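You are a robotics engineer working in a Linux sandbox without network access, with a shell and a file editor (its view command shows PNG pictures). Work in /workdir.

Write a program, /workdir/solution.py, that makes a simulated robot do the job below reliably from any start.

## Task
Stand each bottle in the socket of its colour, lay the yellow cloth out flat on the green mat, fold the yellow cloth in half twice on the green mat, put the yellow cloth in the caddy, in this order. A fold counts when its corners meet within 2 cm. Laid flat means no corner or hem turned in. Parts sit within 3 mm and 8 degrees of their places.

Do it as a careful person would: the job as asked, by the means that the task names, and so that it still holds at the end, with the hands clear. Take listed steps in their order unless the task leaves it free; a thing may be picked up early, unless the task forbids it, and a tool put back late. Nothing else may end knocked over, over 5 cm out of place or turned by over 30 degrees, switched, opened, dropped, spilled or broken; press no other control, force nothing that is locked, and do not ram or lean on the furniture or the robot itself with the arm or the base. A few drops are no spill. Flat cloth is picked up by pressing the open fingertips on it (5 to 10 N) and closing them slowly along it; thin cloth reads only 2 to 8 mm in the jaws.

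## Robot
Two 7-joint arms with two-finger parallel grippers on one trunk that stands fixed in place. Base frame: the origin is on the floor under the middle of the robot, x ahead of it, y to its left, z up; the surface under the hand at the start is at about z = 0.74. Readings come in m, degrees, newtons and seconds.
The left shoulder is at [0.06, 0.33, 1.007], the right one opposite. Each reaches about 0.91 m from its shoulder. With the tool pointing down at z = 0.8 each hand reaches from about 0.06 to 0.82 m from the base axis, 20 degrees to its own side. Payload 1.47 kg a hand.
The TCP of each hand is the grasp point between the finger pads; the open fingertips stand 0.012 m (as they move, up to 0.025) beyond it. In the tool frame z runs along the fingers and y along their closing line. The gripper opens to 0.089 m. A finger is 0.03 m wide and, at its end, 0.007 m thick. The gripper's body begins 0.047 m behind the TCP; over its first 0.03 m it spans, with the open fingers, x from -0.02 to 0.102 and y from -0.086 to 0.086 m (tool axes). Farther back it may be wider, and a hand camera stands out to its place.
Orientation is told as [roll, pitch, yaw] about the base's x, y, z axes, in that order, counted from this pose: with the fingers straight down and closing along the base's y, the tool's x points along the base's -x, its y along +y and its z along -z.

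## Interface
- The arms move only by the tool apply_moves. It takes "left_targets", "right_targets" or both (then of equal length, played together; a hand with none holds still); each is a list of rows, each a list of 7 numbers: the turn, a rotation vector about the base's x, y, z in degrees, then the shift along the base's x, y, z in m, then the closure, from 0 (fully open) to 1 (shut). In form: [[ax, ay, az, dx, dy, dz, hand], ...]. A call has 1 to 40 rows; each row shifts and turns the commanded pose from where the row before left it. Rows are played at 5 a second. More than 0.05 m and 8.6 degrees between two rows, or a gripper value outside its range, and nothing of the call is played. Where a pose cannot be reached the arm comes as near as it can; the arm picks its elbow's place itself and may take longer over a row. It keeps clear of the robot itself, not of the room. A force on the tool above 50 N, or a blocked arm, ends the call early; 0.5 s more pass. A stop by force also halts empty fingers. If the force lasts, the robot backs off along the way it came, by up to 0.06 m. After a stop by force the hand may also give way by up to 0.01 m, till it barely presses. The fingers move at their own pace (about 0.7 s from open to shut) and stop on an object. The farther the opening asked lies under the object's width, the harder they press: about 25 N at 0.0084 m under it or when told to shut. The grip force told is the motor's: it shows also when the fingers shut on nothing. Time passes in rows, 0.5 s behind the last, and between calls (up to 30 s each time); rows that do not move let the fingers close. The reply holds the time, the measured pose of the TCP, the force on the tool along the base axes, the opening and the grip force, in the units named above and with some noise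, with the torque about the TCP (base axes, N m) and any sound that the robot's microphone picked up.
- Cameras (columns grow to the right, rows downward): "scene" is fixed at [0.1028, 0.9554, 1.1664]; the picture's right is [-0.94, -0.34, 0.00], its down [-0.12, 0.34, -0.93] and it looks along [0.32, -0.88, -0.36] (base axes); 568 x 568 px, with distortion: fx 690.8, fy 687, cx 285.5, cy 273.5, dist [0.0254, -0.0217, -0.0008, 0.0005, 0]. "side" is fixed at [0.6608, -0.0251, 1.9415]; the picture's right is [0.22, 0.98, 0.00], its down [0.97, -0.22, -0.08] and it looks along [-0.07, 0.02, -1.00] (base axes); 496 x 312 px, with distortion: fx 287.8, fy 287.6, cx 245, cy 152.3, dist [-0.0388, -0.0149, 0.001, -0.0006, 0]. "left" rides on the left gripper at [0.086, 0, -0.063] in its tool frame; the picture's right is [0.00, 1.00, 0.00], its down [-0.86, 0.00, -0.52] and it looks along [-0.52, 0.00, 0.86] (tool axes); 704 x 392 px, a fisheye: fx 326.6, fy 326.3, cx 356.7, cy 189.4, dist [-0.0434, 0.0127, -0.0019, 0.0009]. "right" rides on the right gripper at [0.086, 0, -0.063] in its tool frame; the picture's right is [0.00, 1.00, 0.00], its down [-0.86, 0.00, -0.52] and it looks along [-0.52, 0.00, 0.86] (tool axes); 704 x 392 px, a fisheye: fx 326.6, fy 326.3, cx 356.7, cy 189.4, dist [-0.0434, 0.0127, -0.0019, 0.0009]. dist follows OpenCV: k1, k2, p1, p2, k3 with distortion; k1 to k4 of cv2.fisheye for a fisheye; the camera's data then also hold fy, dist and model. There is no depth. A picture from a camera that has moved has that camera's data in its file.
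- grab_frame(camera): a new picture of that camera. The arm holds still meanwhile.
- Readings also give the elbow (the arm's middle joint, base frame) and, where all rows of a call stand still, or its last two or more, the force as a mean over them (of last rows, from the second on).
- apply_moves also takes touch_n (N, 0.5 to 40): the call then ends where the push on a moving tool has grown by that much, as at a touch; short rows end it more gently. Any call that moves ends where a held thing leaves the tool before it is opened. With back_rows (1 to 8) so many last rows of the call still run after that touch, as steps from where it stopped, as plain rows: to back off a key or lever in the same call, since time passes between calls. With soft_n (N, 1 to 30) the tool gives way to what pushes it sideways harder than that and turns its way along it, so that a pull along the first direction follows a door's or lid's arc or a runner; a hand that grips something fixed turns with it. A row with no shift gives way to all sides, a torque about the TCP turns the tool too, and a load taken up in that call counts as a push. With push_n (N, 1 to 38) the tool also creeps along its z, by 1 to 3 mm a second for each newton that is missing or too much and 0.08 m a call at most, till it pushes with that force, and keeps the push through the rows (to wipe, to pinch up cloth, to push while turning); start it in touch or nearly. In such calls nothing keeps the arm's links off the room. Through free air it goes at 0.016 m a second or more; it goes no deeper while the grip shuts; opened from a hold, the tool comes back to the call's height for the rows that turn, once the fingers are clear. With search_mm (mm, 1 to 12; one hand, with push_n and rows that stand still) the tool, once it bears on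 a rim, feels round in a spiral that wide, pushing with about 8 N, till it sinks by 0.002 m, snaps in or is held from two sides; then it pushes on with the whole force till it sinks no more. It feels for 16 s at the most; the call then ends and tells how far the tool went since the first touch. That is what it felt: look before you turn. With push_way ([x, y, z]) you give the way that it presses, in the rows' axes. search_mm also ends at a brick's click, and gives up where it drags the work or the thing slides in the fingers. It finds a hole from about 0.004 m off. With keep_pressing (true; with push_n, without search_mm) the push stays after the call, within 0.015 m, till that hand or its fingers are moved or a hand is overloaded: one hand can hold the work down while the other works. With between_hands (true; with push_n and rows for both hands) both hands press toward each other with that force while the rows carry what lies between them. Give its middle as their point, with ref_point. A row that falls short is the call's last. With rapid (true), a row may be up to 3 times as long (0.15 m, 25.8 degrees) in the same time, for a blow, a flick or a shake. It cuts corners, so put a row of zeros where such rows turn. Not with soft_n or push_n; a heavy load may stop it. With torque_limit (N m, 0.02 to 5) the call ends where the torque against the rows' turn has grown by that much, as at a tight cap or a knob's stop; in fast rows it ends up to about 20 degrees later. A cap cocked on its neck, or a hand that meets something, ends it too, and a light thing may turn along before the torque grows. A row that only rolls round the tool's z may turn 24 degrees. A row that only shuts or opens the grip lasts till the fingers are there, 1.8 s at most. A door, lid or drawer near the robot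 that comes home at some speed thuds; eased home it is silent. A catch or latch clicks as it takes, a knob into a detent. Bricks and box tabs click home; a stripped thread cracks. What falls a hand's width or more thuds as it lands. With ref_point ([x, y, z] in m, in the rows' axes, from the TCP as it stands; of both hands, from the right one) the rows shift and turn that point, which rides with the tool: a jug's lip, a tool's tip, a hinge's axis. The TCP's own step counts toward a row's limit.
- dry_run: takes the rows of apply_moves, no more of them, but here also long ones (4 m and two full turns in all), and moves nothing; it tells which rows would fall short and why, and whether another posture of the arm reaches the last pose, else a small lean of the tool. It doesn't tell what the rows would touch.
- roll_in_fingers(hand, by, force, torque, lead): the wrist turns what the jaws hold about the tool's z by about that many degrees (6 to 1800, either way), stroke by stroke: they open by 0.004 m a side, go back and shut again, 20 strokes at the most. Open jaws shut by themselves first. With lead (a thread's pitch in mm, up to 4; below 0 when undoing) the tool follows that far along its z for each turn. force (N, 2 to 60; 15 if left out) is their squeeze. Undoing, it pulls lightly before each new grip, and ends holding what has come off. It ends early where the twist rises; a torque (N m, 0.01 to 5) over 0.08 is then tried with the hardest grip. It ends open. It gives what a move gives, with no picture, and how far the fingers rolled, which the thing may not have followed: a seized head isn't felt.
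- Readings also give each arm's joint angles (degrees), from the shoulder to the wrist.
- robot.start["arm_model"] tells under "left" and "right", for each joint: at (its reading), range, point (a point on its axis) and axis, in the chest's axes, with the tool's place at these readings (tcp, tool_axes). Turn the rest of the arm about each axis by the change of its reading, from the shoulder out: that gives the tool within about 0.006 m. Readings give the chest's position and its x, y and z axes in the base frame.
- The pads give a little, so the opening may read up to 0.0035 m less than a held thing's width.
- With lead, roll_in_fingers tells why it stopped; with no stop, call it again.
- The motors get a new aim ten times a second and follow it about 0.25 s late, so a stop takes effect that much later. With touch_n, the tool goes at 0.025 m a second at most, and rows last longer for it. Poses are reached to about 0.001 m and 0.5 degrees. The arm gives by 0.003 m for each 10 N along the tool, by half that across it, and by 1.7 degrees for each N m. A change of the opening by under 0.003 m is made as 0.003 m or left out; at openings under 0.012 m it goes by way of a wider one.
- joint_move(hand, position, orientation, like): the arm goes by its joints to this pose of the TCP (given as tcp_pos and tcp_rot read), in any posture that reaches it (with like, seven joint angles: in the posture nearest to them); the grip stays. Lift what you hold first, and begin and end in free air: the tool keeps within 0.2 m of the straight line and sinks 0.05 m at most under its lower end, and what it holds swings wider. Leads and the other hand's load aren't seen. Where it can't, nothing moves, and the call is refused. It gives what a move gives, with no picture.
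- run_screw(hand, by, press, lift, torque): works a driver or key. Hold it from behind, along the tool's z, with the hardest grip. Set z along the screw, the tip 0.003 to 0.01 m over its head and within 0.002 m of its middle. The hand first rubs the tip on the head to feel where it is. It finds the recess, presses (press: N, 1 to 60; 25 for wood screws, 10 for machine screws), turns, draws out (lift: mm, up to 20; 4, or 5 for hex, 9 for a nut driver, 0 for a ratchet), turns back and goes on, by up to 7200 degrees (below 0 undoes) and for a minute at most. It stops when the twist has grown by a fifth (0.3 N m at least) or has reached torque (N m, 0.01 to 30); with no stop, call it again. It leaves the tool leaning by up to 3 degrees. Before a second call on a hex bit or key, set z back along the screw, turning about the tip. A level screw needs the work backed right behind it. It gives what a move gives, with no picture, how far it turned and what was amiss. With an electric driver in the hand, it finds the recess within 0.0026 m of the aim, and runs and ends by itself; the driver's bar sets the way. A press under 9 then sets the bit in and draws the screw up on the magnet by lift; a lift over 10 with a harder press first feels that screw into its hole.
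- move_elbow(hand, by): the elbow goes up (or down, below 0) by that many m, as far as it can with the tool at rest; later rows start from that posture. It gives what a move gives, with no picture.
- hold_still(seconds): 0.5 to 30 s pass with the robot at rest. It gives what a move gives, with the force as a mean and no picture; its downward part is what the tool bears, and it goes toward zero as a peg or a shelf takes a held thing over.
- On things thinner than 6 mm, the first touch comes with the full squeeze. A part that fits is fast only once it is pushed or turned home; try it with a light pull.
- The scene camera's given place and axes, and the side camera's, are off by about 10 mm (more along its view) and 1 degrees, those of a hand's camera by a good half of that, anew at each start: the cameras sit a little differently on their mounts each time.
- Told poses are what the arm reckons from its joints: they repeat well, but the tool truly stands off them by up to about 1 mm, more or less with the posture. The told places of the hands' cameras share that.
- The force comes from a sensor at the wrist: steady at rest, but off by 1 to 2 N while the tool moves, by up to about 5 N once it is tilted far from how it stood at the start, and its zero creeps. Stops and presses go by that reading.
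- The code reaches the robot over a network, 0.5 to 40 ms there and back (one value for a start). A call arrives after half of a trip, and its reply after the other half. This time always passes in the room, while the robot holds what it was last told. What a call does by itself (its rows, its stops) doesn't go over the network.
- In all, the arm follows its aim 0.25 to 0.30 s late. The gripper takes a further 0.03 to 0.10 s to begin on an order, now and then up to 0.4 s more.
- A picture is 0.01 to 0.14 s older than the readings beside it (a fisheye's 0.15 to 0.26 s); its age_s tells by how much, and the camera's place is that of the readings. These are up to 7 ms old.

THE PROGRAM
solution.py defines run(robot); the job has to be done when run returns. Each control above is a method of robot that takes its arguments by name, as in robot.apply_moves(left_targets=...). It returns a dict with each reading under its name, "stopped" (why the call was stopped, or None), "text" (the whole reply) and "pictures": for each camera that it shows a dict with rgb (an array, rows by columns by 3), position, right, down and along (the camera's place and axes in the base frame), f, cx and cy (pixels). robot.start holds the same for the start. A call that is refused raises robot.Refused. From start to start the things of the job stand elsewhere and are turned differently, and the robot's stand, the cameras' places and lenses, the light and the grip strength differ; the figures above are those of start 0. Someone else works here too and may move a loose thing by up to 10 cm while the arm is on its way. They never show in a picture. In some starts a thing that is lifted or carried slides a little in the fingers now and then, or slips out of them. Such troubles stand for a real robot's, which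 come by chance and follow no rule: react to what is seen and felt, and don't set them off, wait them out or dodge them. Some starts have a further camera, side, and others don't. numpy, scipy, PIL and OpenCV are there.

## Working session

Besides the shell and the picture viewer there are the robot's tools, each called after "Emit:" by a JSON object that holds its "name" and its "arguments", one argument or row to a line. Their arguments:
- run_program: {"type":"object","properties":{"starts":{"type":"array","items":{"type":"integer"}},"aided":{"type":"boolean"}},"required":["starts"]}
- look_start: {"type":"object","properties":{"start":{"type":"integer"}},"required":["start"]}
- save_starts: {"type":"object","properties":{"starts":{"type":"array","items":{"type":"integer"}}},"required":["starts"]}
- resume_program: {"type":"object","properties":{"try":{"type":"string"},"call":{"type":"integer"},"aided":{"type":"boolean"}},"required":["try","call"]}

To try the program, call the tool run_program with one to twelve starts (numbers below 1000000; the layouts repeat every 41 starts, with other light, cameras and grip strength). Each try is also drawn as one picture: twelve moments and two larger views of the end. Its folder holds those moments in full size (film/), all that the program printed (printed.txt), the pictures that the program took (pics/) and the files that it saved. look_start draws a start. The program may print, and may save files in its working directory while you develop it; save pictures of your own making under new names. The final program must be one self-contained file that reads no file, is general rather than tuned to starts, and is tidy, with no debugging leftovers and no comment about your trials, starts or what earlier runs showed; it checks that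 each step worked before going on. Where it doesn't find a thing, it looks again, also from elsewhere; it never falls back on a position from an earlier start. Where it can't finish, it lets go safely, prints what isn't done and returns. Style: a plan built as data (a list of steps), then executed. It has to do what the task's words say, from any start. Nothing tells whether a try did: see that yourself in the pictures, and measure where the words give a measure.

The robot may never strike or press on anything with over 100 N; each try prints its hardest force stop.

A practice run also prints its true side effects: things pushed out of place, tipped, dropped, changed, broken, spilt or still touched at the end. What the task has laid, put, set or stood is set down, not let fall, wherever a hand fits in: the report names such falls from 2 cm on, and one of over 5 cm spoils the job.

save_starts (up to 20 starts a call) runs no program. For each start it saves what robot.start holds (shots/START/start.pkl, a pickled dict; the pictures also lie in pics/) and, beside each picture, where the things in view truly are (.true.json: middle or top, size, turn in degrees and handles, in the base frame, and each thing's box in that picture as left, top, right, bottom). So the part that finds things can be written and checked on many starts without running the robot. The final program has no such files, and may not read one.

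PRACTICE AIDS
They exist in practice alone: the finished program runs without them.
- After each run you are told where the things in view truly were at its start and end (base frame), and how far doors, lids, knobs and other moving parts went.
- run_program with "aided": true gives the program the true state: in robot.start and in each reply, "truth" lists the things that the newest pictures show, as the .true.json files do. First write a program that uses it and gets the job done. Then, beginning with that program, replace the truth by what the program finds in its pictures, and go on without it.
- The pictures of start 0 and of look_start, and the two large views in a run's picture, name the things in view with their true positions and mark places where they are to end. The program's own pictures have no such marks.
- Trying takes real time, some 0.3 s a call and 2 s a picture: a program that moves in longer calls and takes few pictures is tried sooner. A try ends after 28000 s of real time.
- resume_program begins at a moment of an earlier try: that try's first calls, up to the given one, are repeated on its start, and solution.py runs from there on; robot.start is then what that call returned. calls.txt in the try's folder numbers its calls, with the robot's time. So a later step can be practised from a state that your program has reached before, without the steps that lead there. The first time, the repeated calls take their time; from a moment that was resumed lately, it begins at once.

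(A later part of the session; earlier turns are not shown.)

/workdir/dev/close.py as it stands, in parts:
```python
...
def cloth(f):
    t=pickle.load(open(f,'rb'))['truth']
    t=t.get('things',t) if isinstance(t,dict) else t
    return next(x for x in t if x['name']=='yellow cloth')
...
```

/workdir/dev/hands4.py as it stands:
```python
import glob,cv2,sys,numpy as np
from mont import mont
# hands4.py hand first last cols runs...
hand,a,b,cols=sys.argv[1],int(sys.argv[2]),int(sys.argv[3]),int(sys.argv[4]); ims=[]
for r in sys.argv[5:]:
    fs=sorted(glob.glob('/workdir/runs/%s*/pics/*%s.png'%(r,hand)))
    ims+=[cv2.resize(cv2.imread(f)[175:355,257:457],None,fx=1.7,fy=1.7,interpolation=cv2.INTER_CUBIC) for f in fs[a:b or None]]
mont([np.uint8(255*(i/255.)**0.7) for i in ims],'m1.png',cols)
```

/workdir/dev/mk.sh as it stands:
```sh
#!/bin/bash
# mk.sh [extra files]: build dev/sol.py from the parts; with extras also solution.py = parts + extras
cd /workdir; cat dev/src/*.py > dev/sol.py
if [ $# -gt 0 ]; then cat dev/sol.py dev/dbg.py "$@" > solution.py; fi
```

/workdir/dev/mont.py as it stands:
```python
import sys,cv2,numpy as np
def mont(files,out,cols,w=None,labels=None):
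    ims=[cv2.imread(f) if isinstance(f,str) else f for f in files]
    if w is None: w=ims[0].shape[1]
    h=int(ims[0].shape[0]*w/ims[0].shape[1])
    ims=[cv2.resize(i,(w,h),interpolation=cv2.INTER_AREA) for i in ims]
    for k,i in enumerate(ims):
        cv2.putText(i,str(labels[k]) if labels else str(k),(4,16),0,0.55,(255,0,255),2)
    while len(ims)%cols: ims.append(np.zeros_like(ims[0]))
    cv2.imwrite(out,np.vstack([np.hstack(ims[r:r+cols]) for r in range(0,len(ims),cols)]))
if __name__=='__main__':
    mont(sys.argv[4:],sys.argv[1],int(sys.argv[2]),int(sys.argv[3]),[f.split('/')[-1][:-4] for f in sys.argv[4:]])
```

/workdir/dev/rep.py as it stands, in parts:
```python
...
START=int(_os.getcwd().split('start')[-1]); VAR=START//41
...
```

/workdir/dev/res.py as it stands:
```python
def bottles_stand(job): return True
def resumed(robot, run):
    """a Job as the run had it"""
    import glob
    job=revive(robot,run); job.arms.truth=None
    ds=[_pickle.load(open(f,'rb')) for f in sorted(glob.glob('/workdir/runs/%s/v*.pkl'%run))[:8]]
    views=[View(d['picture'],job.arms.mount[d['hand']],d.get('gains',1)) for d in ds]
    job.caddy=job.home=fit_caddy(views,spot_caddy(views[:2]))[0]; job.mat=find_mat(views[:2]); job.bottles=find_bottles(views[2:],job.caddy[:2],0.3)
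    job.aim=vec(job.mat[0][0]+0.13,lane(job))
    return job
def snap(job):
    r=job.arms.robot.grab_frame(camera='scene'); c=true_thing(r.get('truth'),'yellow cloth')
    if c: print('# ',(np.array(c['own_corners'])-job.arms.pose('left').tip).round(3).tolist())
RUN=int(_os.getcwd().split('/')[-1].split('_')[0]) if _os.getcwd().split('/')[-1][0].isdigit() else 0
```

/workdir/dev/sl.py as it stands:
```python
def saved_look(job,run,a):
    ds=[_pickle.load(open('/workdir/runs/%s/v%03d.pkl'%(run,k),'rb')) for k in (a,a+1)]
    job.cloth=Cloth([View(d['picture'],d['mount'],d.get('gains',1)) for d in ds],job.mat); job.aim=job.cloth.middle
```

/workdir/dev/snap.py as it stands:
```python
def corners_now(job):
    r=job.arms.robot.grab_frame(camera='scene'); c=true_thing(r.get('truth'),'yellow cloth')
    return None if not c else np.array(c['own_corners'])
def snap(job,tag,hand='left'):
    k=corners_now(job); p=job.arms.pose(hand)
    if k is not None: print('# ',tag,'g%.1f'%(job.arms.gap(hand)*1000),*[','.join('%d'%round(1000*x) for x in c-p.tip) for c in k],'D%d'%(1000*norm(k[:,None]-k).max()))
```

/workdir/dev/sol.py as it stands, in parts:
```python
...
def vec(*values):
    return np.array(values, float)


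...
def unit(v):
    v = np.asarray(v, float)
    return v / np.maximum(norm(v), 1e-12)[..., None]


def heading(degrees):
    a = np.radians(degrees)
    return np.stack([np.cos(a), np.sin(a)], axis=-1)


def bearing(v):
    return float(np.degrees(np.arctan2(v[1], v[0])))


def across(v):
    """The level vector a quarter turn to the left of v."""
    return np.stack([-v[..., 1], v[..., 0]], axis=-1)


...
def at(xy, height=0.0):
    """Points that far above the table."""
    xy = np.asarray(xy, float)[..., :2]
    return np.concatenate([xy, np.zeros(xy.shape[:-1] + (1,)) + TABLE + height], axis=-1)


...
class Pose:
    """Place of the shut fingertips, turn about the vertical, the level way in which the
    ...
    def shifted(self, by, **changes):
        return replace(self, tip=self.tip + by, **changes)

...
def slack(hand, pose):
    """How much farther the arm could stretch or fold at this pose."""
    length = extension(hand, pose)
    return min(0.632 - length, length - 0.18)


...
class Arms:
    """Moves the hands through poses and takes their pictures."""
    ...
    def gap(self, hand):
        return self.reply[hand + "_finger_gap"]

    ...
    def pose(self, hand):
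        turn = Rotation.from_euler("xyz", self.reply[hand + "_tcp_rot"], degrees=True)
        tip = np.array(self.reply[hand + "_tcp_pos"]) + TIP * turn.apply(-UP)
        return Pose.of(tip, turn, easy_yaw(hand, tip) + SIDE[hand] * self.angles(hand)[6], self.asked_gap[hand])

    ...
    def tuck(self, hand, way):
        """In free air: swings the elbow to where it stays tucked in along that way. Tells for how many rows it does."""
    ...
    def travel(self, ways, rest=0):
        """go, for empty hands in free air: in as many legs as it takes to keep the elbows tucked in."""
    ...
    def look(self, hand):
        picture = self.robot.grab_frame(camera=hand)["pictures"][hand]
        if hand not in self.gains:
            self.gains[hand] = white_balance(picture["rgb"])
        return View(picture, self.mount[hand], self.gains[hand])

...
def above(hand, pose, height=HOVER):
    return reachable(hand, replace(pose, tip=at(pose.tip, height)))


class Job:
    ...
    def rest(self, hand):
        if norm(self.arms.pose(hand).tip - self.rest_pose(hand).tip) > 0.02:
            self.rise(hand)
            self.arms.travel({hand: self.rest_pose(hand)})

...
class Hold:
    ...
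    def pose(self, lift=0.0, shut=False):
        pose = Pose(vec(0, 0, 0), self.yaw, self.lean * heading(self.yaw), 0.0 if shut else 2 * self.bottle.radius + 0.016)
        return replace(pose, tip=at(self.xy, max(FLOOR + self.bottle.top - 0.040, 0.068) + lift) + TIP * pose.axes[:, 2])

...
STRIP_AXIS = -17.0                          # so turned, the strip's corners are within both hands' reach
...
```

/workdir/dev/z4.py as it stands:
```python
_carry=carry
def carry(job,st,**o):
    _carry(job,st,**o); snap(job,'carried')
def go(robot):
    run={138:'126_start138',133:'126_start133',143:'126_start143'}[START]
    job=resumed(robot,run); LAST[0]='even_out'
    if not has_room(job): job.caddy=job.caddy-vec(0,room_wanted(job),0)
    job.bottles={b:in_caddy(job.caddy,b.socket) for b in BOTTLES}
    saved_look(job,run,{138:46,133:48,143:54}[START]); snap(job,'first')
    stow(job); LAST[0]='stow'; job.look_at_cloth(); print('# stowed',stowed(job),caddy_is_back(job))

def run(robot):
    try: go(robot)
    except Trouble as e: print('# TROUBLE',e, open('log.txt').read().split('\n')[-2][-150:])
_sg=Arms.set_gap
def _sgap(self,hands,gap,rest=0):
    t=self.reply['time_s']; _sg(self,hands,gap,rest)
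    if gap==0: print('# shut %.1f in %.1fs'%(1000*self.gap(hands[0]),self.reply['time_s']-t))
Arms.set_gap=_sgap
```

Emit:
{"name": "resume_program", "arguments": {
  "try": "126_start133",
  "call": 306,
  "aided": true
}}

```text
start 133: the program ran to its end; ended at 636 s after 25 calls; force stops 0; side effects: none; picture: runs/140_start133/film.png
truly, at the start (base frame, m): bike wash bottle middle [0.399, -0.006, 0.803], turned -112.0 degrees; wet lube bottle middle [0.395, 0.072, 0.799], turned -100.0 degrees; chain cleaner bottle middle [0.408, 0.145, 0.798], turned -87.0 degrees; dry lube bottle middle [0.51, 0.142, 0.799], turned -73.0 degrees; frame polish bottle middle [0.5, 0.071, 0.794], turned -73.0 degrees; tyre sealant bottle middle [0.505, -0.009, 0.801], turned -73.0 degrees; yellow cloth middle [0.495, 0.326, 0.759], its own corners [[0.518, 0.193, 0.741], [0.522, 0.33, 0.741], [0.385, 0.42, 0.741], [0.606, 0.359, 0.741]], 32% lying open; green mat top [0.56, 0.125, 0.74], turned -90.0 degrees; caddy top [0.46, 0.067, 0.744], turned -93.0 degrees; care caddy middle [0.493, 0.031, 0.755], turned -93.0 degrees; folded red jersey middle [0.455, -0.375, 0.771], turned -89.0 degrees; folded red jersey middle [0.465, -0.37, 0.75], turned -91.0 degrees
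truly, at the end (base frame, m): bike wash bottle middle [0.61, 0.044, 0.803], turned -111.0 degrees; wet lube bottle middle [0.609, -0.032, 0.799], turned -99.0 degrees; chain cleaner bottle middle [0.607, -0.109, 0.798], turned -86.0 degrees; dry lube bottle middle [0.604, -0.193, 0.799], turned -82.0 degrees; frame polish bottle middle [0.509, -0.191, 0.794], turned -72.0 degrees; tyre sealant bottle middle [0.409, -0.188, 0.801], turned -72.0 degrees; yellow cloth middle [0.455, -0.019, 0.748], its own corners [[0.382, 0.055, 0.746], [0.384, 0.055, 0.748], [0.373, 0.05, 0.75], [0.385, 0.051, 0.745]], 26% lying open; green mat top [0.56, 0.125, 0.74], turned -90.0 degrees; caddy top [0.463, -0.036, 0.744], turned -92.0 degrees; folded red jersey middle [0.455, -0.375, 0.771], turned -89.0 degrees; care caddy middle [0.497, -0.071, 0.755], turned -92.0 degrees; folded red jersey middle [0.465, -0.37, 0.75], turned -91.0 degrees
#  first g12.9 111,-131,-319 116,-130,-318 119,-124,-316 108,-129,-320 D12
# shut 6.8 in 5.5s
#  carried g4.2 -57,-22,-148 -55,-13,-147 -65,2,-142 -40,-35,-141 D44
#  carried g4.6 -61,143,-7 -59,142,-5 -70,138,-3 -58,139,-8 D13
# look 4 stow A0.27 box 154 161 161 170 f7 s1 |0.26 z 6 8 10 5 D13 0,2 2,3 -7,-5 4,0 t635
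# stowed True False
```

```bash
cd /workdir/dev; cat > z5.py <<'EOF'
def _sgap2(self,hands,gap,rest=0):
    _sg(self,hands,gap,rest)
    if gap==0:
        o=['%.1f'%(1000*self.gap('left'))]; p=self.pose('left'); way=unit(p.lean)
        for name,goal in (('wait',p),('wait',p),('fwd',p.shifted(vec(*0.005*way,0.001))),('lean',p.shifted(vec(*0.003*way,0.003),lean=p.lean*0.6)),('up',p.shifted(vec(*0.006*way,0.012),lean=p.lean*0.6)),('up',p.shifted(vec(*0.012*way,0.025),lean=p.lean*0.6))):
            if self.gap('left')<0.008: break
            self.go({'left':goal},step=0.005,rest=6); o.append('%s %.1f F%.0f'%(name,1000*self.gap('left'),self.reply['left_finger_force']))
        print('# shut',*o)
Arms.set_gap=_sgap2
EOF
./mk.sh dev/rep.py dev/res.py dev/snap.py dev/sl.py dev/z4.py dev/z5.py
```

```text
(no output)
```

Emit:
{"name": "resume_program", "arguments": {
  "try": "126_start143",
  "call": 356,
  "aided": true
}}

```text
start 143: the program ran to its end; ended at 797 s after 44 calls; force stops 0; side effects: none; picture: runs/141_start143/film.png
truly, at the start (base frame, m): bike wash bottle middle [0.538, 0.152, 0.803], turned 164.0 degrees; wet lube bottle middle [0.615, 0.165, 0.799], turned 177.0 degrees; chain cleaner bottle middle [0.69, 0.16, 0.798], turned -170.0 degrees; dry lube bottle middle [0.699, 0.059, 0.799], turned -156.0 degrees; frame polish bottle middle [0.626, 0.061, 0.794], turned -156.0 degrees; tyre sealant bottle middle [0.547, 0.047, 0.801], turned -156.0 degrees; yellow cloth middle [0.544, 0.33, 0.76], its own corners [[0.581, 0.218, 0.741], [0.575, 0.329, 0.741], [0.422, 0.417, 0.741], [0.648, 0.344, 0.741]], 31% lying open; green mat top [0.61, 0.125, 0.74], turned -90.0 degrees; caddy top [0.618, 0.1, 0.744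], turned -176.0 degrees; folded red jersey middle [0.505, -0.374, 0.771], turned -89.0 degrees; folded red jersey middle [0.515, -0.37, 0.75], turned -91.0 degrees; new bearing middle [0.638, 0.613, 0.762], turned -90.0 degrees; care caddy middle [0.586, 0.063, 0.755], turned -176.0 degrees; red steerer sleeve middle [0.64, 0.83, 0.765], turned -90.0 degrees
truly, at the end (base frame, m): bike wash bottle middle [0.71, -0.164, 0.803], turned 157.0 degrees; wet lube bottle middle [0.636, -0.17, 0.799], turned 177.0 degrees; chain cleaner bottle middle [0.556, -0.175, 0.798], turned -170.0 degrees; dry lube bottle middle [0.473, -0.18, 0.799], turned -156.0 degrees; frame polish bottle middle [0.466, -0.086, 0.794], turned -157.0 degrees; tyre sealant bottle middle [0.46, 0.014, 0.801], turned -156.0 degrees; yellow cloth middle [0.65, 0.249, 0.744], its own corners [[0.756, 0.271, 0.749], [0.751, 0.277, 0.747], [0.749, 0.282, 0.746], [0.749, 0.269, 0.75]], 27% lying open; green mat top [0.61, 0.125, 0.74], turned -90.0 degrees; caddy top [0.618, -0.026, 0.744], turned -176.0 degrees; red junior jersey middle [0.823, 0.35, 0.772], its own corners (two of the hem, then the upper outer ends) [[0.744, 0.345, 0.741], [0.816, 0.354, 0.741], [0.872, 0.251, 0.741], [0.768, 0.427, 0.741]], the middle of its top edge [0.907, 0.327, 0.745], 21% lying open; scrap tin middle [0.725, 0.575, 0.754], turned -90.0 degrees; new bearing middle [0.638, 0.613, 0.762], turned -90.0 degrees; folded red jersey middle [0.505, -0.374, 0.771], turned -89.0 degrees; folded red jersey middle [0.515, -0.37, 0.75], turned -91.0 degrees; care caddy middle [0.586, -0.063, 0.755], turned -176.0 degrees; short black stem middle [0.83, 0.623, 0.778], turned 0.0 degrees
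#  first g12.1 156,-141,-311 151,-135,-313 154,-133,-312 149,-143,-311 D11
# shut 12.7 wait 12.7 F28 wait 12.7 F28 fwd 12.7 F28 lean 12.7 F28 up 12.4 F28 up 12.4 F28
# shut 11.2 wait 11.2 F28 wait 11.2 F28 fwd 11.2 F27 lean 11.2 F28 up 11.2 F28 up 11.2 F28
# shut 11.2 wait 11.2 F25 wait 11.2 F25 fwd 11.2 F25 lean 11.2 F26 up 11.2 F26 up 11.2 F26
# shut 11.2 wait 11.2 F28 wait 11.2 F28 fwd 11.2 F28 lean 11.2 F28 up 11.2 F28 up 11.2 F28
# TROUBLE the fingers did not get all layers    . n5 t797.1 r1 l[0.5939, 0.2959, 0.8625] y62 l[24.0, -12.0] F[0.6, -0.4, 0.6] g30.1 b[0.4 1.3] p[0.4 1.3]
```

```bash
cd /workdir/dev; cat > z6.py <<'EOF'
def probe(job,edge,way,lean,deep,rise=0.0):
    arms=job.arms; rising=vec(*np.cos(np.radians(lean))*way,np.sin(np.radians(lean)))
    P=lambda i,h,g:Pose(at(edge+i*way,h)+g/2*rising,bearing(way)+90,lean*way,g)
    k0=corners_now(job)
    arms.go({'left':P(-0.012,0.012,0.036)}); arms.go({'left':P(-0.012,0,0.036)},step=0.003,touch_n=2); h=arms.pose('left').tip[2]-P(0,0,0.036).tip[2]+0.0005
    arms.go({'left':P(deep,h,0.036)},step=0.005); arms.look('left'); arms.go({'left':P(deep+rise,h+rise,0.016)},step=0.005); _sg(arms,['left'],0.0); g=arms.gap('left'); arms.look('left')
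    arms.go({'left':[P(deep,h+0.002,0.036),P(-0.012,h+0.003,0.036)]},step=0.01); k=corners_now(job); d=(k-k0)[:,:2]@way
    print('# lean',lean,'deep',deep,'rise',rise,'h%.1f'%(1000*h),'gap %.1f'%(1000*g),'moved',(1000*d).round().tolist(),'slack %.3f'%slack('left',P(-0.012,0,0.036)))
    return edge+d.mean()*way
def go(robot):
    run={138:'126_start138',133:'126_start133',143:'126_start143'}[START]
    job=resumed(robot,run); saved_look(job,run,{138:46,133:48,143:54}[START])
    box=job.cloth.box(); middles=(box+np.roll(box,1,axis=0))/2; k=np.argmin(middles@heading(STRIP_AXIS)); way=unit(across(box[k]-box[k-1])); edge=middles[k]+0.02*across(way)
    job.rest('right'); p=Pose(at(edge,0.03),bearing(way)+90,55*way,0.036); job.arms.travel({'left':above('left',p)}); job.arms.tuck('left',[p])
    for a in ((55,0.009),(55,0.015),(45,0.018),(45,0.012,0.008),(45,0.025)): edge=probe(job,edge,way,*a)
EOF
./mk.sh dev/rep.py dev/res.py dev/snap.py dev/sl.py dev/z4.py dev/z6.py
```

```text
(no output)
```

Emit:
{"name": "resume_program", "arguments": {
  "try": "126_start143",
  "call": 356,
  "aided": true
}}

```text
start 143: the program ran to its end; ended at 763 s after 53 calls; force stops 0; side effects: none; picture: runs/142_start143/film.png
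truly, at the start (base frame, m): bike wash bottle middle [0.538, 0.152, 0.803], turned 164.0 degrees; wet lube bottle middle [0.615, 0.165, 0.799], turned 177.0 degrees; chain cleaner bottle middle [0.69, 0.16, 0.798], turned -170.0 degrees; dry lube bottle middle [0.699, 0.059, 0.799], turned -156.0 degrees; frame polish bottle middle [0.626, 0.061, 0.794], turned -156.0 degrees; tyre sealant bottle middle [0.547, 0.047, 0.801], turned -156.0 degrees; yellow cloth middle [0.544, 0.33, 0.76], its own corners [[0.581, 0.218, 0.741], [0.575, 0.329, 0.741], [0.422, 0.417, 0.741], [0.648, 0.344, 0.741]], 31% lying open; green mat top [0.61, 0.125, 0.74], turned -90.0 degrees; caddy top [0.618, 0.1, 0.744], turned -176.0 degrees; folded red jersey middle [0.505, -0.374, 0.771], turned -89.0 degrees; folded red jersey middle [0.515, -0.37, 0.75], turned -91.0 degrees; new bearing middle [0.638, 0.613, 0.762], turned -90.0 degrees; care caddy middle [0.586, 0.063, 0.755], turned -176.0 degrees; red steerer sleeve middle [0.64, 0.83, 0.765], turned -90.0 degrees
truly, at the end (base frame, m): bike wash bottle middle [0.71, -0.164, 0.803], turned 157.0 degrees; wet lube bottle middle [0.636, -0.17, 0.799], turned 177.0 degrees; chain cleaner bottle middle [0.556, -0.175, 0.798], turned -170.0 degrees; dry lube bottle middle [0.473, -0.18, 0.799], turned -156.0 degrees; frame polish bottle middle [0.466, -0.086, 0.794], turned -157.0 degrees; tyre sealant bottle middle [0.46, 0.014, 0.801], turned -156.0 degrees; yellow cloth middle [0.679, 0.227, 0.745], its own corners [[0.787, 0.24, 0.749], [0.783, 0.247, 0.747], [0.777, 0.257, 0.745], [0.776, 0.245, 0.748]], 26% lying open; green mat top [0.61, 0.125, 0.74], turned -90.0 degrees; caddy top [0.618, -0.026, 0.744], turned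 -176.0 degrees; red junior jersey middle [0.823, 0.35, 0.772], its own corners (two of the hem, then the upper outer ends) [[0.744, 0.345, 0.741], [0.816, 0.354, 0.741], [0.872, 0.251, 0.741], [0.768, 0.427, 0.741]], the middle of its top edge [0.907, 0.327, 0.745], 21% lying open; scrap tin middle [0.725, 0.575, 0.754], turned -90.0 degrees; new bearing middle [0.638, 0.613, 0.762], turned -90.0 degrees; folded red jersey middle [0.505, -0.374, 0.771], turned -89.0 degrees; care caddy middle [0.586, -0.063, 0.755], turned -176.0 degrees; folded red jersey middle [0.515, -0.37, 0.75], turned -91.0 degrees; short black stem middle [0.83, 0.623, 0.778], turned 0.0 degrees
# lean 55 deep 0.009 rise 0.0 h6.9 gap 0.0 moved [1.0, 1.0, 0.0, 1.0] slack 0.120
# lean 55 deep 0.015 rise 0.0 h6.9 gap 1.2 moved [7.0, 6.0, 7.0, 7.0] slack 0.121
# lean 45 deep 0.018 rise 0.0 h4.2 gap 2.5 moved [16.0, 16.0, 8.0, 13.0] slack 0.135
# lean 45 deep 0.012 rise 0.008 h4.4 gap 3.1 moved [10.0, 10.0, 11.0, 10.0] slack 0.146
# lean 45 deep 0.025 rise 0.0 h4.4 gap 4.0 moved [21.0, 21.0, 17.0, 17.0] slack 0.154
```

```bash
cd /workdir/dev; python3 hands4.py left 1 11 4 142_
```

```text
(no output)
```

View /workdir/dev/m1.png

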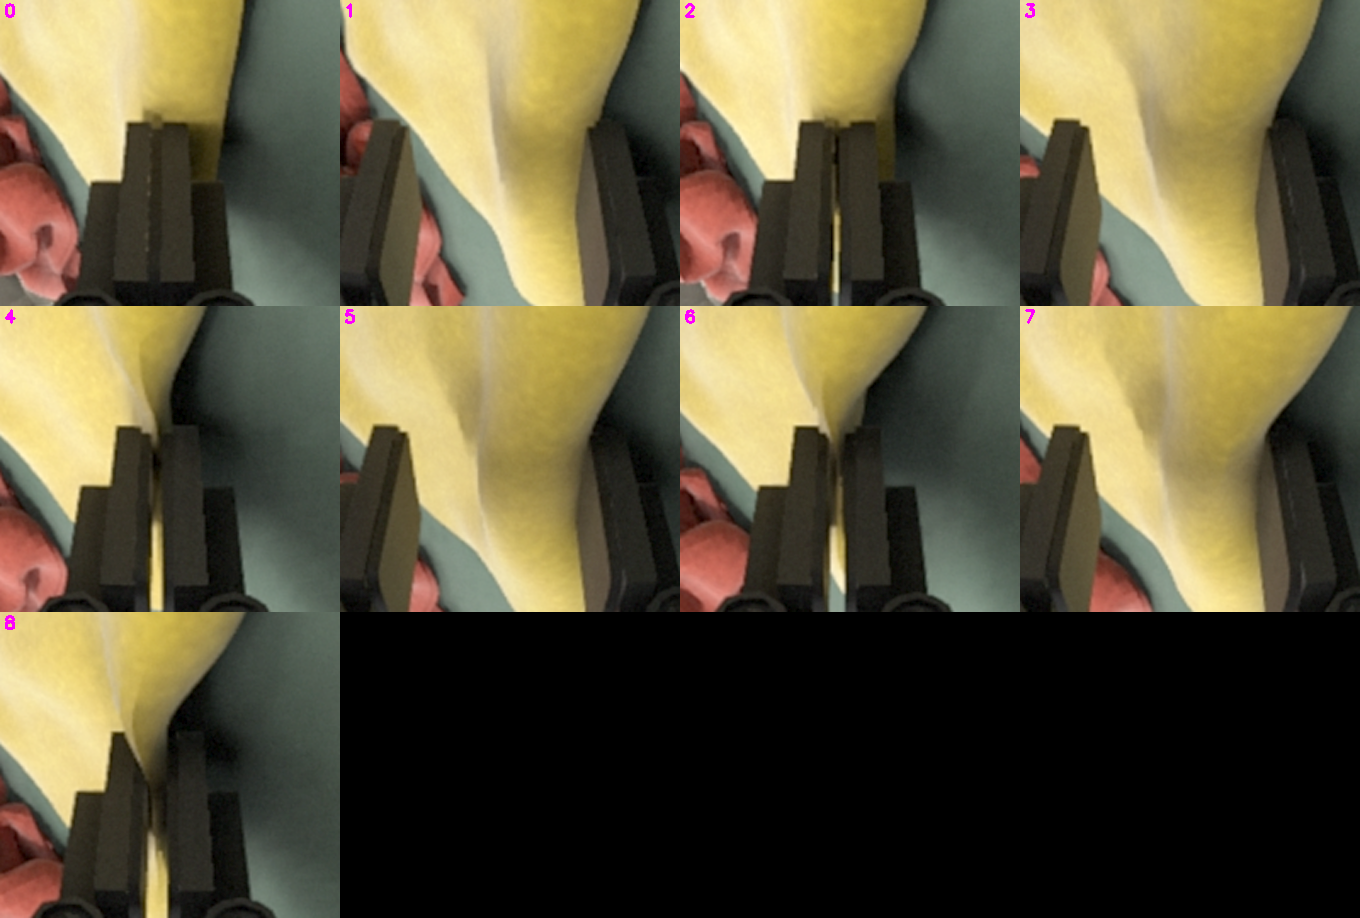

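```bash
cd /workdir; ls dev dev/src; wc -l dev/src/*; cat dev/mk.sh; cat dev/rep.py dev/lim.py
```

```text
dev:
a1.py
a2.py
a3.py
a4.py
a5.py
a6.py
a7.py
a8.py
a9.py
al.py
b1.py
b2.py
b3.py
b4.py
b5.py
b6.py
b7.py
b8.py
b9.py
base.py
both.py
c1.py
c2.py
c3.py
c4.py
c5.py
cl.py
close.py
dbg.py
geo.py
hands.py
hands2.py
hands3.py
hands4.py
kin.py
last.sh
lay.py
lim.py
m1.png
m2.png
mk.sh
mock.py
mont.py
o1.py
o2.py
o3.py
o4.py
o5.py
o6.py
o7.py
o8.py
off.py
old_60_scoop.py
rect.py
rep.py
res.py
s1.py
sc.py
scn.py
scn2.py
seq.py
sl.py
smoke.py
smoke2.py
snap.py
sol.py
src
src_v1
src_v2
src_v3
src_v4
src_v5
summ.py
t1.py
t10.py
t11.py
t12.py
t13.py
t14.py
t15.py
t16.py
t17.py
t18.py
t19.py
t2.py
t20.py
t21.py
t22.py
t23.py
t24.py
t3.py
t4.py
t5.py
t6.py
t7.py
t8.py
t9.py
top.py
u1.py
u2.py
u3.py
u4.py
u5.py
u6.py
u7.py
u8.py
u9.py
v1.py
v2.py
v3.py
v4.py
v5.py
v6.py
v7.py
w1.py
w2.py
w3.py
w4.py
w5.py
w6.py
x1.py
x10.py
x11.py
x12.py
x13.py
x14.py
x15.py
x16.py
x2.py
x3.py
x4.py
x5.py
x6.py
x7.py
x8.py
x9.py
y1.py
y2.py
y3.py
z1.py
z2.py
z3.py
z4.py
z5.py
z6.py
zc.py

dev/src:
10_core.py
20_caddy.py
25_cloth.py
30_job.py
40_bottles.py
45_room.py
50_spread.py
60_fold.py
70_plan.py
  500 dev/src/10_core.py
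  223 dev/src/20_caddy.py
  164 dev/src/25_cloth.py
  113 dev/src/30_job.py
  151 dev/src/40_bottles.py
   74 dev/src/45_room.py
  261 dev/src/50_spread.py
  261 dev/src/60_fold.py
   86 dev/src/70_plan.py
 1833 total
#!/bin/bash
# mk.sh [extra files]: build dev/sol.py from the parts; with extras also solution.py = parts + extras
cd /workdir; cat dev/src/*.py > dev/sol.py
if [ $# -gt 0 ]; then cat dev/sol.py dev/dbg.py "$@" > solution.py; fi
# ---- reports for development
import os as _os
START=int(_os.getcwd().split('start')[-1]); VAR=START//41
NAMES={'blue':'bike wash bottle','green':'wet lube bottle','orange':'chain cleaner bottle','white':'dry lube bottle','purple':'frame polish bottle','red':'tyre sealant bottle'}
_lac=Job.look_at_cloth; LAST=['start']
def _rep(job):
    n0=getattr(job.arms,'count',0)
    _lac(job); c=job.cloth; t=true_thing(job.arms.truth,'yellow cloth')
    o='# look %d%s %s A%.2f'%(job.arms.count,'+'*((job.arms.count-n0)//2-1),LAST[0],c.area/CLOTH**2)
    if c.area>0.9*CLOTH**2 or LAST[0][:4] in('fold','stow','put_','turn','even'): o+=' box %s f%d s%d'%(' '.join('%d'%round(x*1000) for x in c.sides()),round(c.flaw()*1000),round(skew(c)[1]*1000))
    if LAST[0]=='turn_strip': o+=' ax%d r%d'%(Strip(c.box()).axis,1000*Strip(c.box()).room(job))
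    if t:
        k=np.array(t['own_corners']); P=[(i,j) for i in range(4) for j in range(i)]
        d=np.sort([norm(k[i]-k[j]) for i,j in P]); e=np.sort([norm((k[i]-k[j])[:2]) for i,j in P]); I=lambda v:' '.join('%d'%round(x*1000) for x in v)
        o+=' |%.2f z %s'%(t['lies_open'],I(k[:,2]-0.74))
        if LAST[0] in('fold_first','turn_strip') or (LAST[0]=='fold_second' and c.area>0.45*CLOTH**2): o+=' d %s xy %s'%(I(d[:2]),I(e[:2]))
        elif LAST[0] in('fold_second','stow','put_caddy_back','even_out'): o+=' D%s '%I(d[-1:])+' '.join('%d,%d'%tuple(np.round(1000*q)) for q in turned(k[:,:2]-k[:,:2].mean(0),18))
        elif t['lies_open']>0.9: o+=' d %s'%I(d[[0,1,4,5]])
    print(o+' t%d'%job.arms.reply['time_s'])
Job.look_at_cloth=_rep
def _named(f):
    def g(job,*a):
        LAST[0]=f.__name__; print('==',f.__name__,'call?',job.arms.reply['time_s'])
        try: return f(job,*a)
        except Trouble as e: print('# TROUBLE',f.__name__,str(e)[:70],'t%d'%job.arms.reply['time_s']); raise
    g.__name__=f.__name__; return g
_spread=spread
def spread(job,g):
    LAST[0]='spread'; t=true_thing(job.arms.truth,'yellow cloth')
    if t:
        k=np.array(t['own_corners'])[:,:2]; LAST[0]+='(%s)'%','.join('%d'%np.argmin(norm(k-c.place))+('' if norm(k-c.place).min()<0.012 else '?') for c in g.corners)
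    _spread(job,g)
unfold=_named(unfold); draw_back=_named(draw_back); iron=_named(iron); shake_out=_named(shake_out)
_survey=survey
def survey(job):
    try: _survey(job)
    except Trouble as e: print('# TROUBLE survey',e,[b.name for b in job.bottles]); raise
_fit_caddy=fit_caddy
def fit_caddy(v,*a):
    r=_fit_caddy(v,*a); print('   caddy',r,len(v)); return r
_follow=Arms.follow
def _fol(self,paths,rest=0,**o):
    _follow(self,paths,rest,**o)
    if 'push_n' in o and all(p[-1].gap==0 for p in paths.values()): print('# pinched',*['%.1f'%(1000*self.gap(h)) for h in paths],'from %.0f'%(1000*[*paths.values()][0][0].gap))
Arms.follow=_fol
def replan(): 
    global PLAN
    PLAN=tuple(replace(s,do=_named(globals()[s.do.__name__]),done=globals()[s.done.__name__]) for s in PLAN)
_run=run
def run(robot):
    replan(); _run(robot); print('# real %.0f'%(_time.time()-_T0))
_ys=yellow_share
def yellow_share(view,xy,r):
    v=_ys(view,xy,r); t=true_thing(view.truth,'yellow cloth'); o=''
    if t:
        k=np.array(t['own_corners']); k=k[np.argsort(norm(k[:,:2]-xy))[:2]]; o=' '.join('%d'%(1000*(z-0.74)) for z in k[:,2])
    print('# lifted share %.2f z %s'%(v,o)); return v
_lo=look_over
def look_over(job,f): return _lo(job,f) and job.arms.reply['time_s']<LIMIT
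LIMIT=800
PLAN=tuple(replace(s,tries=n) for s,n in zip(PLAN,(12,3,10,4,2,5,3,2,2,2)))
```

```bash
cd /workdir; cat dev/src/60_fold.py
```

```text
# ---------------------------------------------------------------- folding the cloth

# The ways of the fingertips that pull two hanging halves over the front edge onto the mat: x from it, height, lean.
FIRST_LAY = ((-0.05, 0.16, 0), (-0.05, 0.06, 0), (0.01, 0.04, 20), (0.07, 0.025, 35), (0.195, 0.016, 40))
FLAPS = (0.034, 0.037, 0.032)               # how much of the strip's end stands up between the fingers, try by try
FOLD_PINCH = 0.05                           # the opening that rucks up the folded edge
INSET = 0.015                               # from the strip's sides to the fingers' middles
STRIP_AXIS = -17.0                          # so turned, the strip's corners are within both hands' reach
PRESSING = dict(push_n=7.5, push_way=[0, 0, -1])


def midline(cloth):
    """The middles of the right and the left side of the cloth's box."""
    box = cloth.box()
    middles = (box + np.roll(box, 1, axis=0)) / 2
    right = np.argmin(middles[:, 1])
    return middles[right], middles[right - 2]


def leave_fold(job, hands, gap, back):
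    """Opens with the lower finger staying where it is, and draws the fingers out from the fold."""
    arms, ways = job.arms, {}
    job.folded = True
    for hand in hands:
        pose = arms.pose(hand)
        rising = pose.axes[:, 1] * np.sign(pose.axes[2, 1])
        ways[hand] = pose.shifted(rising * gap / 2, gap=gap)
    arms.play({h: [[0, 0, 0, *(p.tip - arms.pose(h).tip) / 2, gap]] * 2 for h, p in ways.items()})
    arms.go({h: [reachable(h, p.shifted(vec(*-back * unit(p.lean), rise))) for rise in (0.005, 0.08)]
             for h, p in ways.items()}, step=0.03)


def fold_first(job):
    """Lifts the cloth by both ends of its midline and pulls the two halves onto the mat together."""
    arms, near, points = job.arms, job.mat[0][0], obstacles(job)
    right, left = midline(job.cloth)
    way = unit(left - right)
    pinch(job, {"left": pinch_pose("left", left - 0.025 * way, bearing(way), 0.05, points),
                "right": pinch_pose("right", right + 0.025 * way, bearing(way) - 180, 0.05, points)})
    span = norm(arms.pose("left").tip[:2] - arms.pose("right").tip[:2]) - 0.002
    yaws = {h: 90.0 * SIDE[h] for h in HANDS}
    carry(job, [between_hands(yaws, *(left + right) / 2, span, 0.16)], step=0.025)
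    job.aim = vec(near + 0.12, lane(job))
    carry(job, [between_hands(yaws, near + x, lane(job), span, height, lean=lean) for x, height, lean in FIRST_LAY], step=0.025)
    leave_fold(job, HANDS, 0.024, 0.035)


class Strip:
    """The once folded cloth, and the hands' poses along its two sides."""

    def __init__(self, box):
        sides = box - np.roll(box, 1, axis=0)
        self.axis = (bearing(max(sides, key=norm)) + 60) % 180 - 60
        self.way, self.middle, self.box = heading(self.axis), box.mean(axis=0), box
        self.side = across(self.way)
        near_left, near_right, far_right, far_left = np.roll(box, -np.argmax(box @ (self.side - self.way)), axis=0)
        self.near, self.far = {"left": near_left, "right": near_right}, {"left": far_left, "right": far_right}

    def length(self, hand):
        return norm(self.far[hand] - self.near[hand])

    def pose(self, hand, along, height=0.0, inward=0.0, roll=2.0):
        """The shut hand that far along its side, its fingers leaning inward by roll."""
        toward_middle = -SIDE[hand] * self.side
        xy = self.near[hand] + along * unit(self.far[hand] - self.near[hand]) + (INSET + inward) * toward_middle
        return Pose(at(xy, height), self.axis + 270 * SIDE[hand], roll * toward_middle, 0.0)

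    def gathering(self, hand, along, gap, pitch, **changes):
        """The hand's way from that opening to shut, with its far finger staying that far along its side."""
        shut = self.pose(hand, along, **changes)
        return [shut.shifted(np.append(-g / 2 * self.way, 0), gap=g, lean=shut.lean + pitch * self.way) for g in closing(gap)]

    def room(self, job):
        """By how much it is on the mat, clear of other things and within reach; at its far end the hands may lean."""
        near = {hand: self.gathering(hand, FLAPS[0], FOLD_PINCH, 0)[0] for hand in HANDS}
        far = self.pose("right", self.length("right") - FLAPS[0])
        beyond = abs(turned(job.jersey - self.middle, -self.axis)) - (CLOTH / 2, CLOTH / 4)
        return min(*(slack(hand, pose) - 0.002 for hand, pose in near.items()), (slack("right", far) + 0.09) / 2,
                   *(clearance(reachable("right", pose), bottle_points(job.bottles)) - 0.012 for pose in (near["right"], far)),
                   (self.box - job.mat[0]).min() - 0.002, (job.mat[1] - self.box).min() - 0.002,
                   beyond.max(axis=1).min(initial=1) - 0.008)


def best_strip(job):
    """Where the strip would have the most room, lying lengthwise."""
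    box = vec(job.mat[0][0], job.mat[1][1]) + turned(CLOTH / 4 * vec((-2, 1), (-2, -1), (2, -1), (2, 1)), STRIP_AXIS)
    strips = (Strip(box + (x, -y)) for x in np.arange(0.18, 0.24, 0.005) for y in np.arange(0.14, 0.23, 0.01))
    return max(strips, key=lambda strip: strip.room(job))


def turn_strip(job):
    """Presses the open hand on the folded strip and turns it lengthwise, with its open side to the left."""
    strip, goal = Strip(job.cloth.box()), best_strip(job)
    swing, job.aim = 1.03 * (strip.axis - STRIP_AXIS), goal.middle
    start = Pose(at(strip.middle, -0.012), 180 + swing / 2, gap=OPEN)
    end = Pose(at(goal.middle, -0.012), 180 - swing / 2, gap=OPEN)
    job.rest("right")
    press(job, {"left": start}, 4, [{"left": end}])
    job.arms.follow({"left": [start, *between(start, end, rows_needed(start, end, 0.006, 4.5))]}, push_n=4, push_way=[0, 0, -1])


def lies_lengthwise(job):
    strip = Strip(job.cloth.box())
    return folded_once(job) and -23 < strip.axis < -10 and strip.room(job) > min(best_strip(job).room(job) - 0.012, 0)


def closing(gap):
    return (*np.arange(gap, 0.011, -0.004), 0.0)


def grip_strip(job, strip, flap):
    """Takes both near corners by their faces: one hand pins a corner, the other peels the end up, and the first one shuts."""
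    arms = job.arms
    pins = {hand: strip.gathering(hand, flap, flap + 0.016, 1.6) for hand in HANDS}
    ruck = strip.gathering("right", FOLD_PINCH + 0.004, FOLD_PINCH, 0.0, inward=-0.002, roll=0.0)
    peels = {"right": [{"right": strip.pose("right", flap + ahead, height, inward, 18)}
                       for ahead, height, inward in ((0.02, 0.03, 0.006), (0.045, 0.06, 0.028))],
             "left": [{"left": strip.pose("left", flap + ahead, height, inward, 300 * height)}
                      for ahead, height, inward in ((0.0, 0.03, 0.005), (0.035, 0.055, 0.028))]}

    def put_back(hand, path):
        carry(job, [peels[hand][0], {hand: path[-1].shifted(0.004 * UP)}], step=0.012)
        arms.follow({hand: path[::-1]}, **PRESSING)

    press(job, {"left": pins["left"][0], "right": ruck[0]}, 7.5, fold_stations(strip, flap))
    arms.follow({"right": ruck}, **PRESSING)
    carry(job, peels["right"], step=0.012, rest=1)
    arms.follow({"left": pins["left"]}, **PRESSING)
    put_back("right", ruck)
    arms.go({"right": [ruck[0].shifted(0.02 * UP), pins["right"][0].shifted(0.02 * UP)]})
    touch_down(job, {"right": pins["right"][0]}, 7.5)
    carry(job, peels["left"], step=0.012, rest=2)
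    if yellow_share(arms.look("left"), strip.near["left"] + 0.01 * (strip.way - strip.side), 0.012) < 0.3:
        arms.follow({"right": pins["right"]}, **PRESSING)
    if not arms.holds("right"):
        put_back("left", pins["left"])
        raise Trouble("the fingers did not get both layers")


def fold_stations(strip, flap):
    """The hands' way over the strip's middle to its far end; a little short and to the right, to be evened out."""
    stations = []
    for angle in (140, 115, 90, 60, 35, 15, 0):
        swing = heading(angle) * (0.48 + 0.5 / abs(heading(angle)).sum() if angle else 1)
        stations.append({h: strip.pose(h, strip.length(h) / 2 + swing[0] * (strip.length(h) / 2 - flap),
                                       0.007 + swing[1] * (strip.length(h) / 2 - flap), 0.003 * SIDE[h]) for h in HANDS})
    return stations


def fold_second(job):
    """Takes the strip by its near corners and lays them on the far ones."""
    arms, strip, flap = job.arms, Strip(job.cloth.box()), FLAPS[job.pinches % len(FLAPS)]
    job.pinches, job.evened = job.pinches + 1, False
    grip_strip(job, strip, flap)
    job.aim = strip.middle + CLOTH / 4 * strip.way
    carry(job, fold_stations(strip, flap), step=0.015)
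    gap = flap + 0.014
    arms.play({h: [[0, 0, 0, *(gap / 8 * strip.way), 0.001, gap]] * 4 for h in HANDS})
    arms.go({h: reachable(h, arms.pose(h).shifted(0.06 * UP)) for h in HANDS}, step=0.015)


def even_out(job):
    """On both sides of the loose corner, one finger pins the edge that stands out, and the other slides the upper layers up to it."""
    arms, box, job.evened = job.arms, job.cloth.box(), True
    k = np.argmax(box @ (1, 1))
    ways = sorted((unit(box[k] - box[k - 1]), unit(box[k] - box[k - 3])), key=lambda way: -way[0])
    job.rest("right")
    for out, aside in (ways, ways[::-1]):
        spot = box[k] - 0.025 * aside
        edge = max((job.cloth.outline - spot)[abs((job.cloth.outline - spot) @ aside) < 0.01] @ out)
        shut = Pose(at(spot + (edge - 0.008) * out, 0.003), bearing(out) % 180 + 90, -3 * out)
        path = [shut.shifted(np.append(-gap / 2 * out, 0), gap=gap) for gap in np.linspace(0.031, 0.013, 5)]
        press(job, {"left": path[0]}, 5)
        arms.follow({"left": path}, rest=1, push_n=5, push_way=[0, 0, -1])
        arms.go({"left": arms.pose("left").shifted(0.04 * UP)}, step=0.01)


def folded_once(job):
    return on_mat(job) and job.cloth.fits(CLOTH / 2, CLOTH, 0.012, np.array([0.012, 0.012, 0.018, 0.018]), 0.012)


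def folded_twice(job):
    beside_caddy = job.cloth.middle[1] > caddy_corners(job.caddy)[:, 1].max()
    return job.evened and on_mat(job) and beside_caddy and job.cloth.fits(CLOTH / 2, CLOTH / 2, 0.012, 0.018, 0.014)


def quartered(job):
    """Whether the cloth is folded twice, or near enough to be evened out."""
    return folded_twice(job) if job.evened else job.cloth.fits(CLOTH / 2, CLOTH / 2, 0.02, 0.03, 0.025)


# ---------------------------------------------------------------- into the caddy

SCOOPS = (0.007, 0.011, 0.016)              # how far the lower finger goes under the last fold, try by try
SCOOP_GAP = 0.04
FOUR_LAYERS = (0.003, 0.008)                # what the jaws read on them; more, and the fold's bend props them open
OFF_MIDDLE = 0.02                           # held that far toward its open side, the folded cloth hangs flat
# The way that draws the hanging cloth over a wall into the tray: how far past the wall, height, lean back.
TRAY_SWEEP = ((-0.06, 0.29, 0), (-0.06, 0.155, 0), (0.0, 0.145, 10), (0.06, 0.125, 25), (0.11, 0.08, 25), (0.148, 0.04, 12), (0.172, 0.012, 0))


def scooping(job, depth):
    """The leaning hand's poses before the last fold, with the lower finger under it, and nearly shut on it."""
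    box = job.cloth.box()
    middles = (box + np.roll(box, 1, axis=0)) / 2
    k = np.argmin(middles @ heading(STRIP_AXIS))
    way = unit(across(box[k] - box[k - 1]))
    edge = middles[k] + OFF_MIDDLE * across(way)
    for lean in (45, 40, 35, 30):
        rising = vec(*np.cos(np.radians(lean)) * way, np.sin(np.radians(lean)))
        poses = [Pose(at(edge + inside * way, height) + gap / 2 * rising, bearing(way) + 90, lean * way, gap)
                 for inside, height, gap in ((-0.012, 0.0, SCOOP_GAP), (depth, 0.0005, SCOOP_GAP), (depth, 0.0005, 0.016))]
        if all(slack("left", pose) > 0.002 and clearance(pose, obstacles(job)) > 0.004 for pose in poses):
            return poses
    raise Trouble("the hand can't get at the fold")


def tray_way(job):
    """The left hand's poses over the free wall of the tray that it reaches best."""
    def over(wall):
        back = turned(unit(wall), job.caddy[2])
        edge = in_caddy(job.caddy, wall) + OFF_MIDDLE * across(back)
        return [Pose(at(edge - past * back, height), wrap(bearing(back) + 90, 180), lean * back) for past, height, lean in TRAY_SWEEP]

    return max(map(over, FREE_WALLS), key=lambda poses: min(*(slack("left", pose) for pose in poses), 0) + 0.1 * poses[0].tip[1])


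def stow(job):
    """Scoops the cloth up by its last fold, and draws it over the tray's wall so that the layers are wiped together."""
    arms, depth = job.arms, SCOOPS[job.scoops % len(SCOOPS)]
    job.scoops += 1
    job.look_at_caddy("left")
    (before, under, shut), sweep = scooping(job, depth), tray_way(job)
    way = unit(shut.lean)
    lifting = [Pose(at(shut.tip[:2] + ahead * way, height), shut.yaw, lean * way)
               for ahead, height, lean in ((0.04, 0.06, 20), (0.10, 0.15, 5), (0.11, 0.19, 0), (0.11, 0.29, 0))]
    arms.travel({"left": above("left", before)})
    arms.tuck("left", [before, under, *(reachable("left", pose) for pose in lifting + sweep)])
    arms.go({"left": [before.shifted(0.03 * UP), before.shifted(0.01 * UP)]})
    arms.go({"left": before}, step=0.003, touch_n=2)
    raised = arms.pose("left").tip[2] - before.tip[2]
    for deeper in (0.0, 0.003, 0.006, 0.009):
        arms.go({"left": [pose.shifted(vec(*deeper * way, raised)) for pose in (under, shut)]}, step=0.005)
        arms.set_gap(["left"], 0.0)
        if arms.gap("left") < FOUR_LAYERS[1]:
            break
    if not FOUR_LAYERS[0] < arms.gap("left") < FOUR_LAYERS[1]:
        leave_fold(job, ["left"], 0.03, 0.03)
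        raise Trouble("the fingers did not get all layers")
    job.aim = job.caddy[:2]
    carry(job, [{"left": pose} for pose in lifting + sweep[:2]], step=0.02, rest=4)
    carry(job, [{"left": pose} for pose in sweep[2:]], step=0.015)
    arms.set_gap(["left"], 0.024, rest=2)
    arms.go({"left": above("left", arms.pose("left"))}, step=0.015)


def stowed(job):
    inside = abs(turned(job.cloth.outline - job.caddy[:2], -job.caddy[2])) < TRAY + 0.004
    return inside.all() and job.cloth.fits(CLOTH / 2, CLOTH / 2, 0.016, 0.022, 0.02)
```

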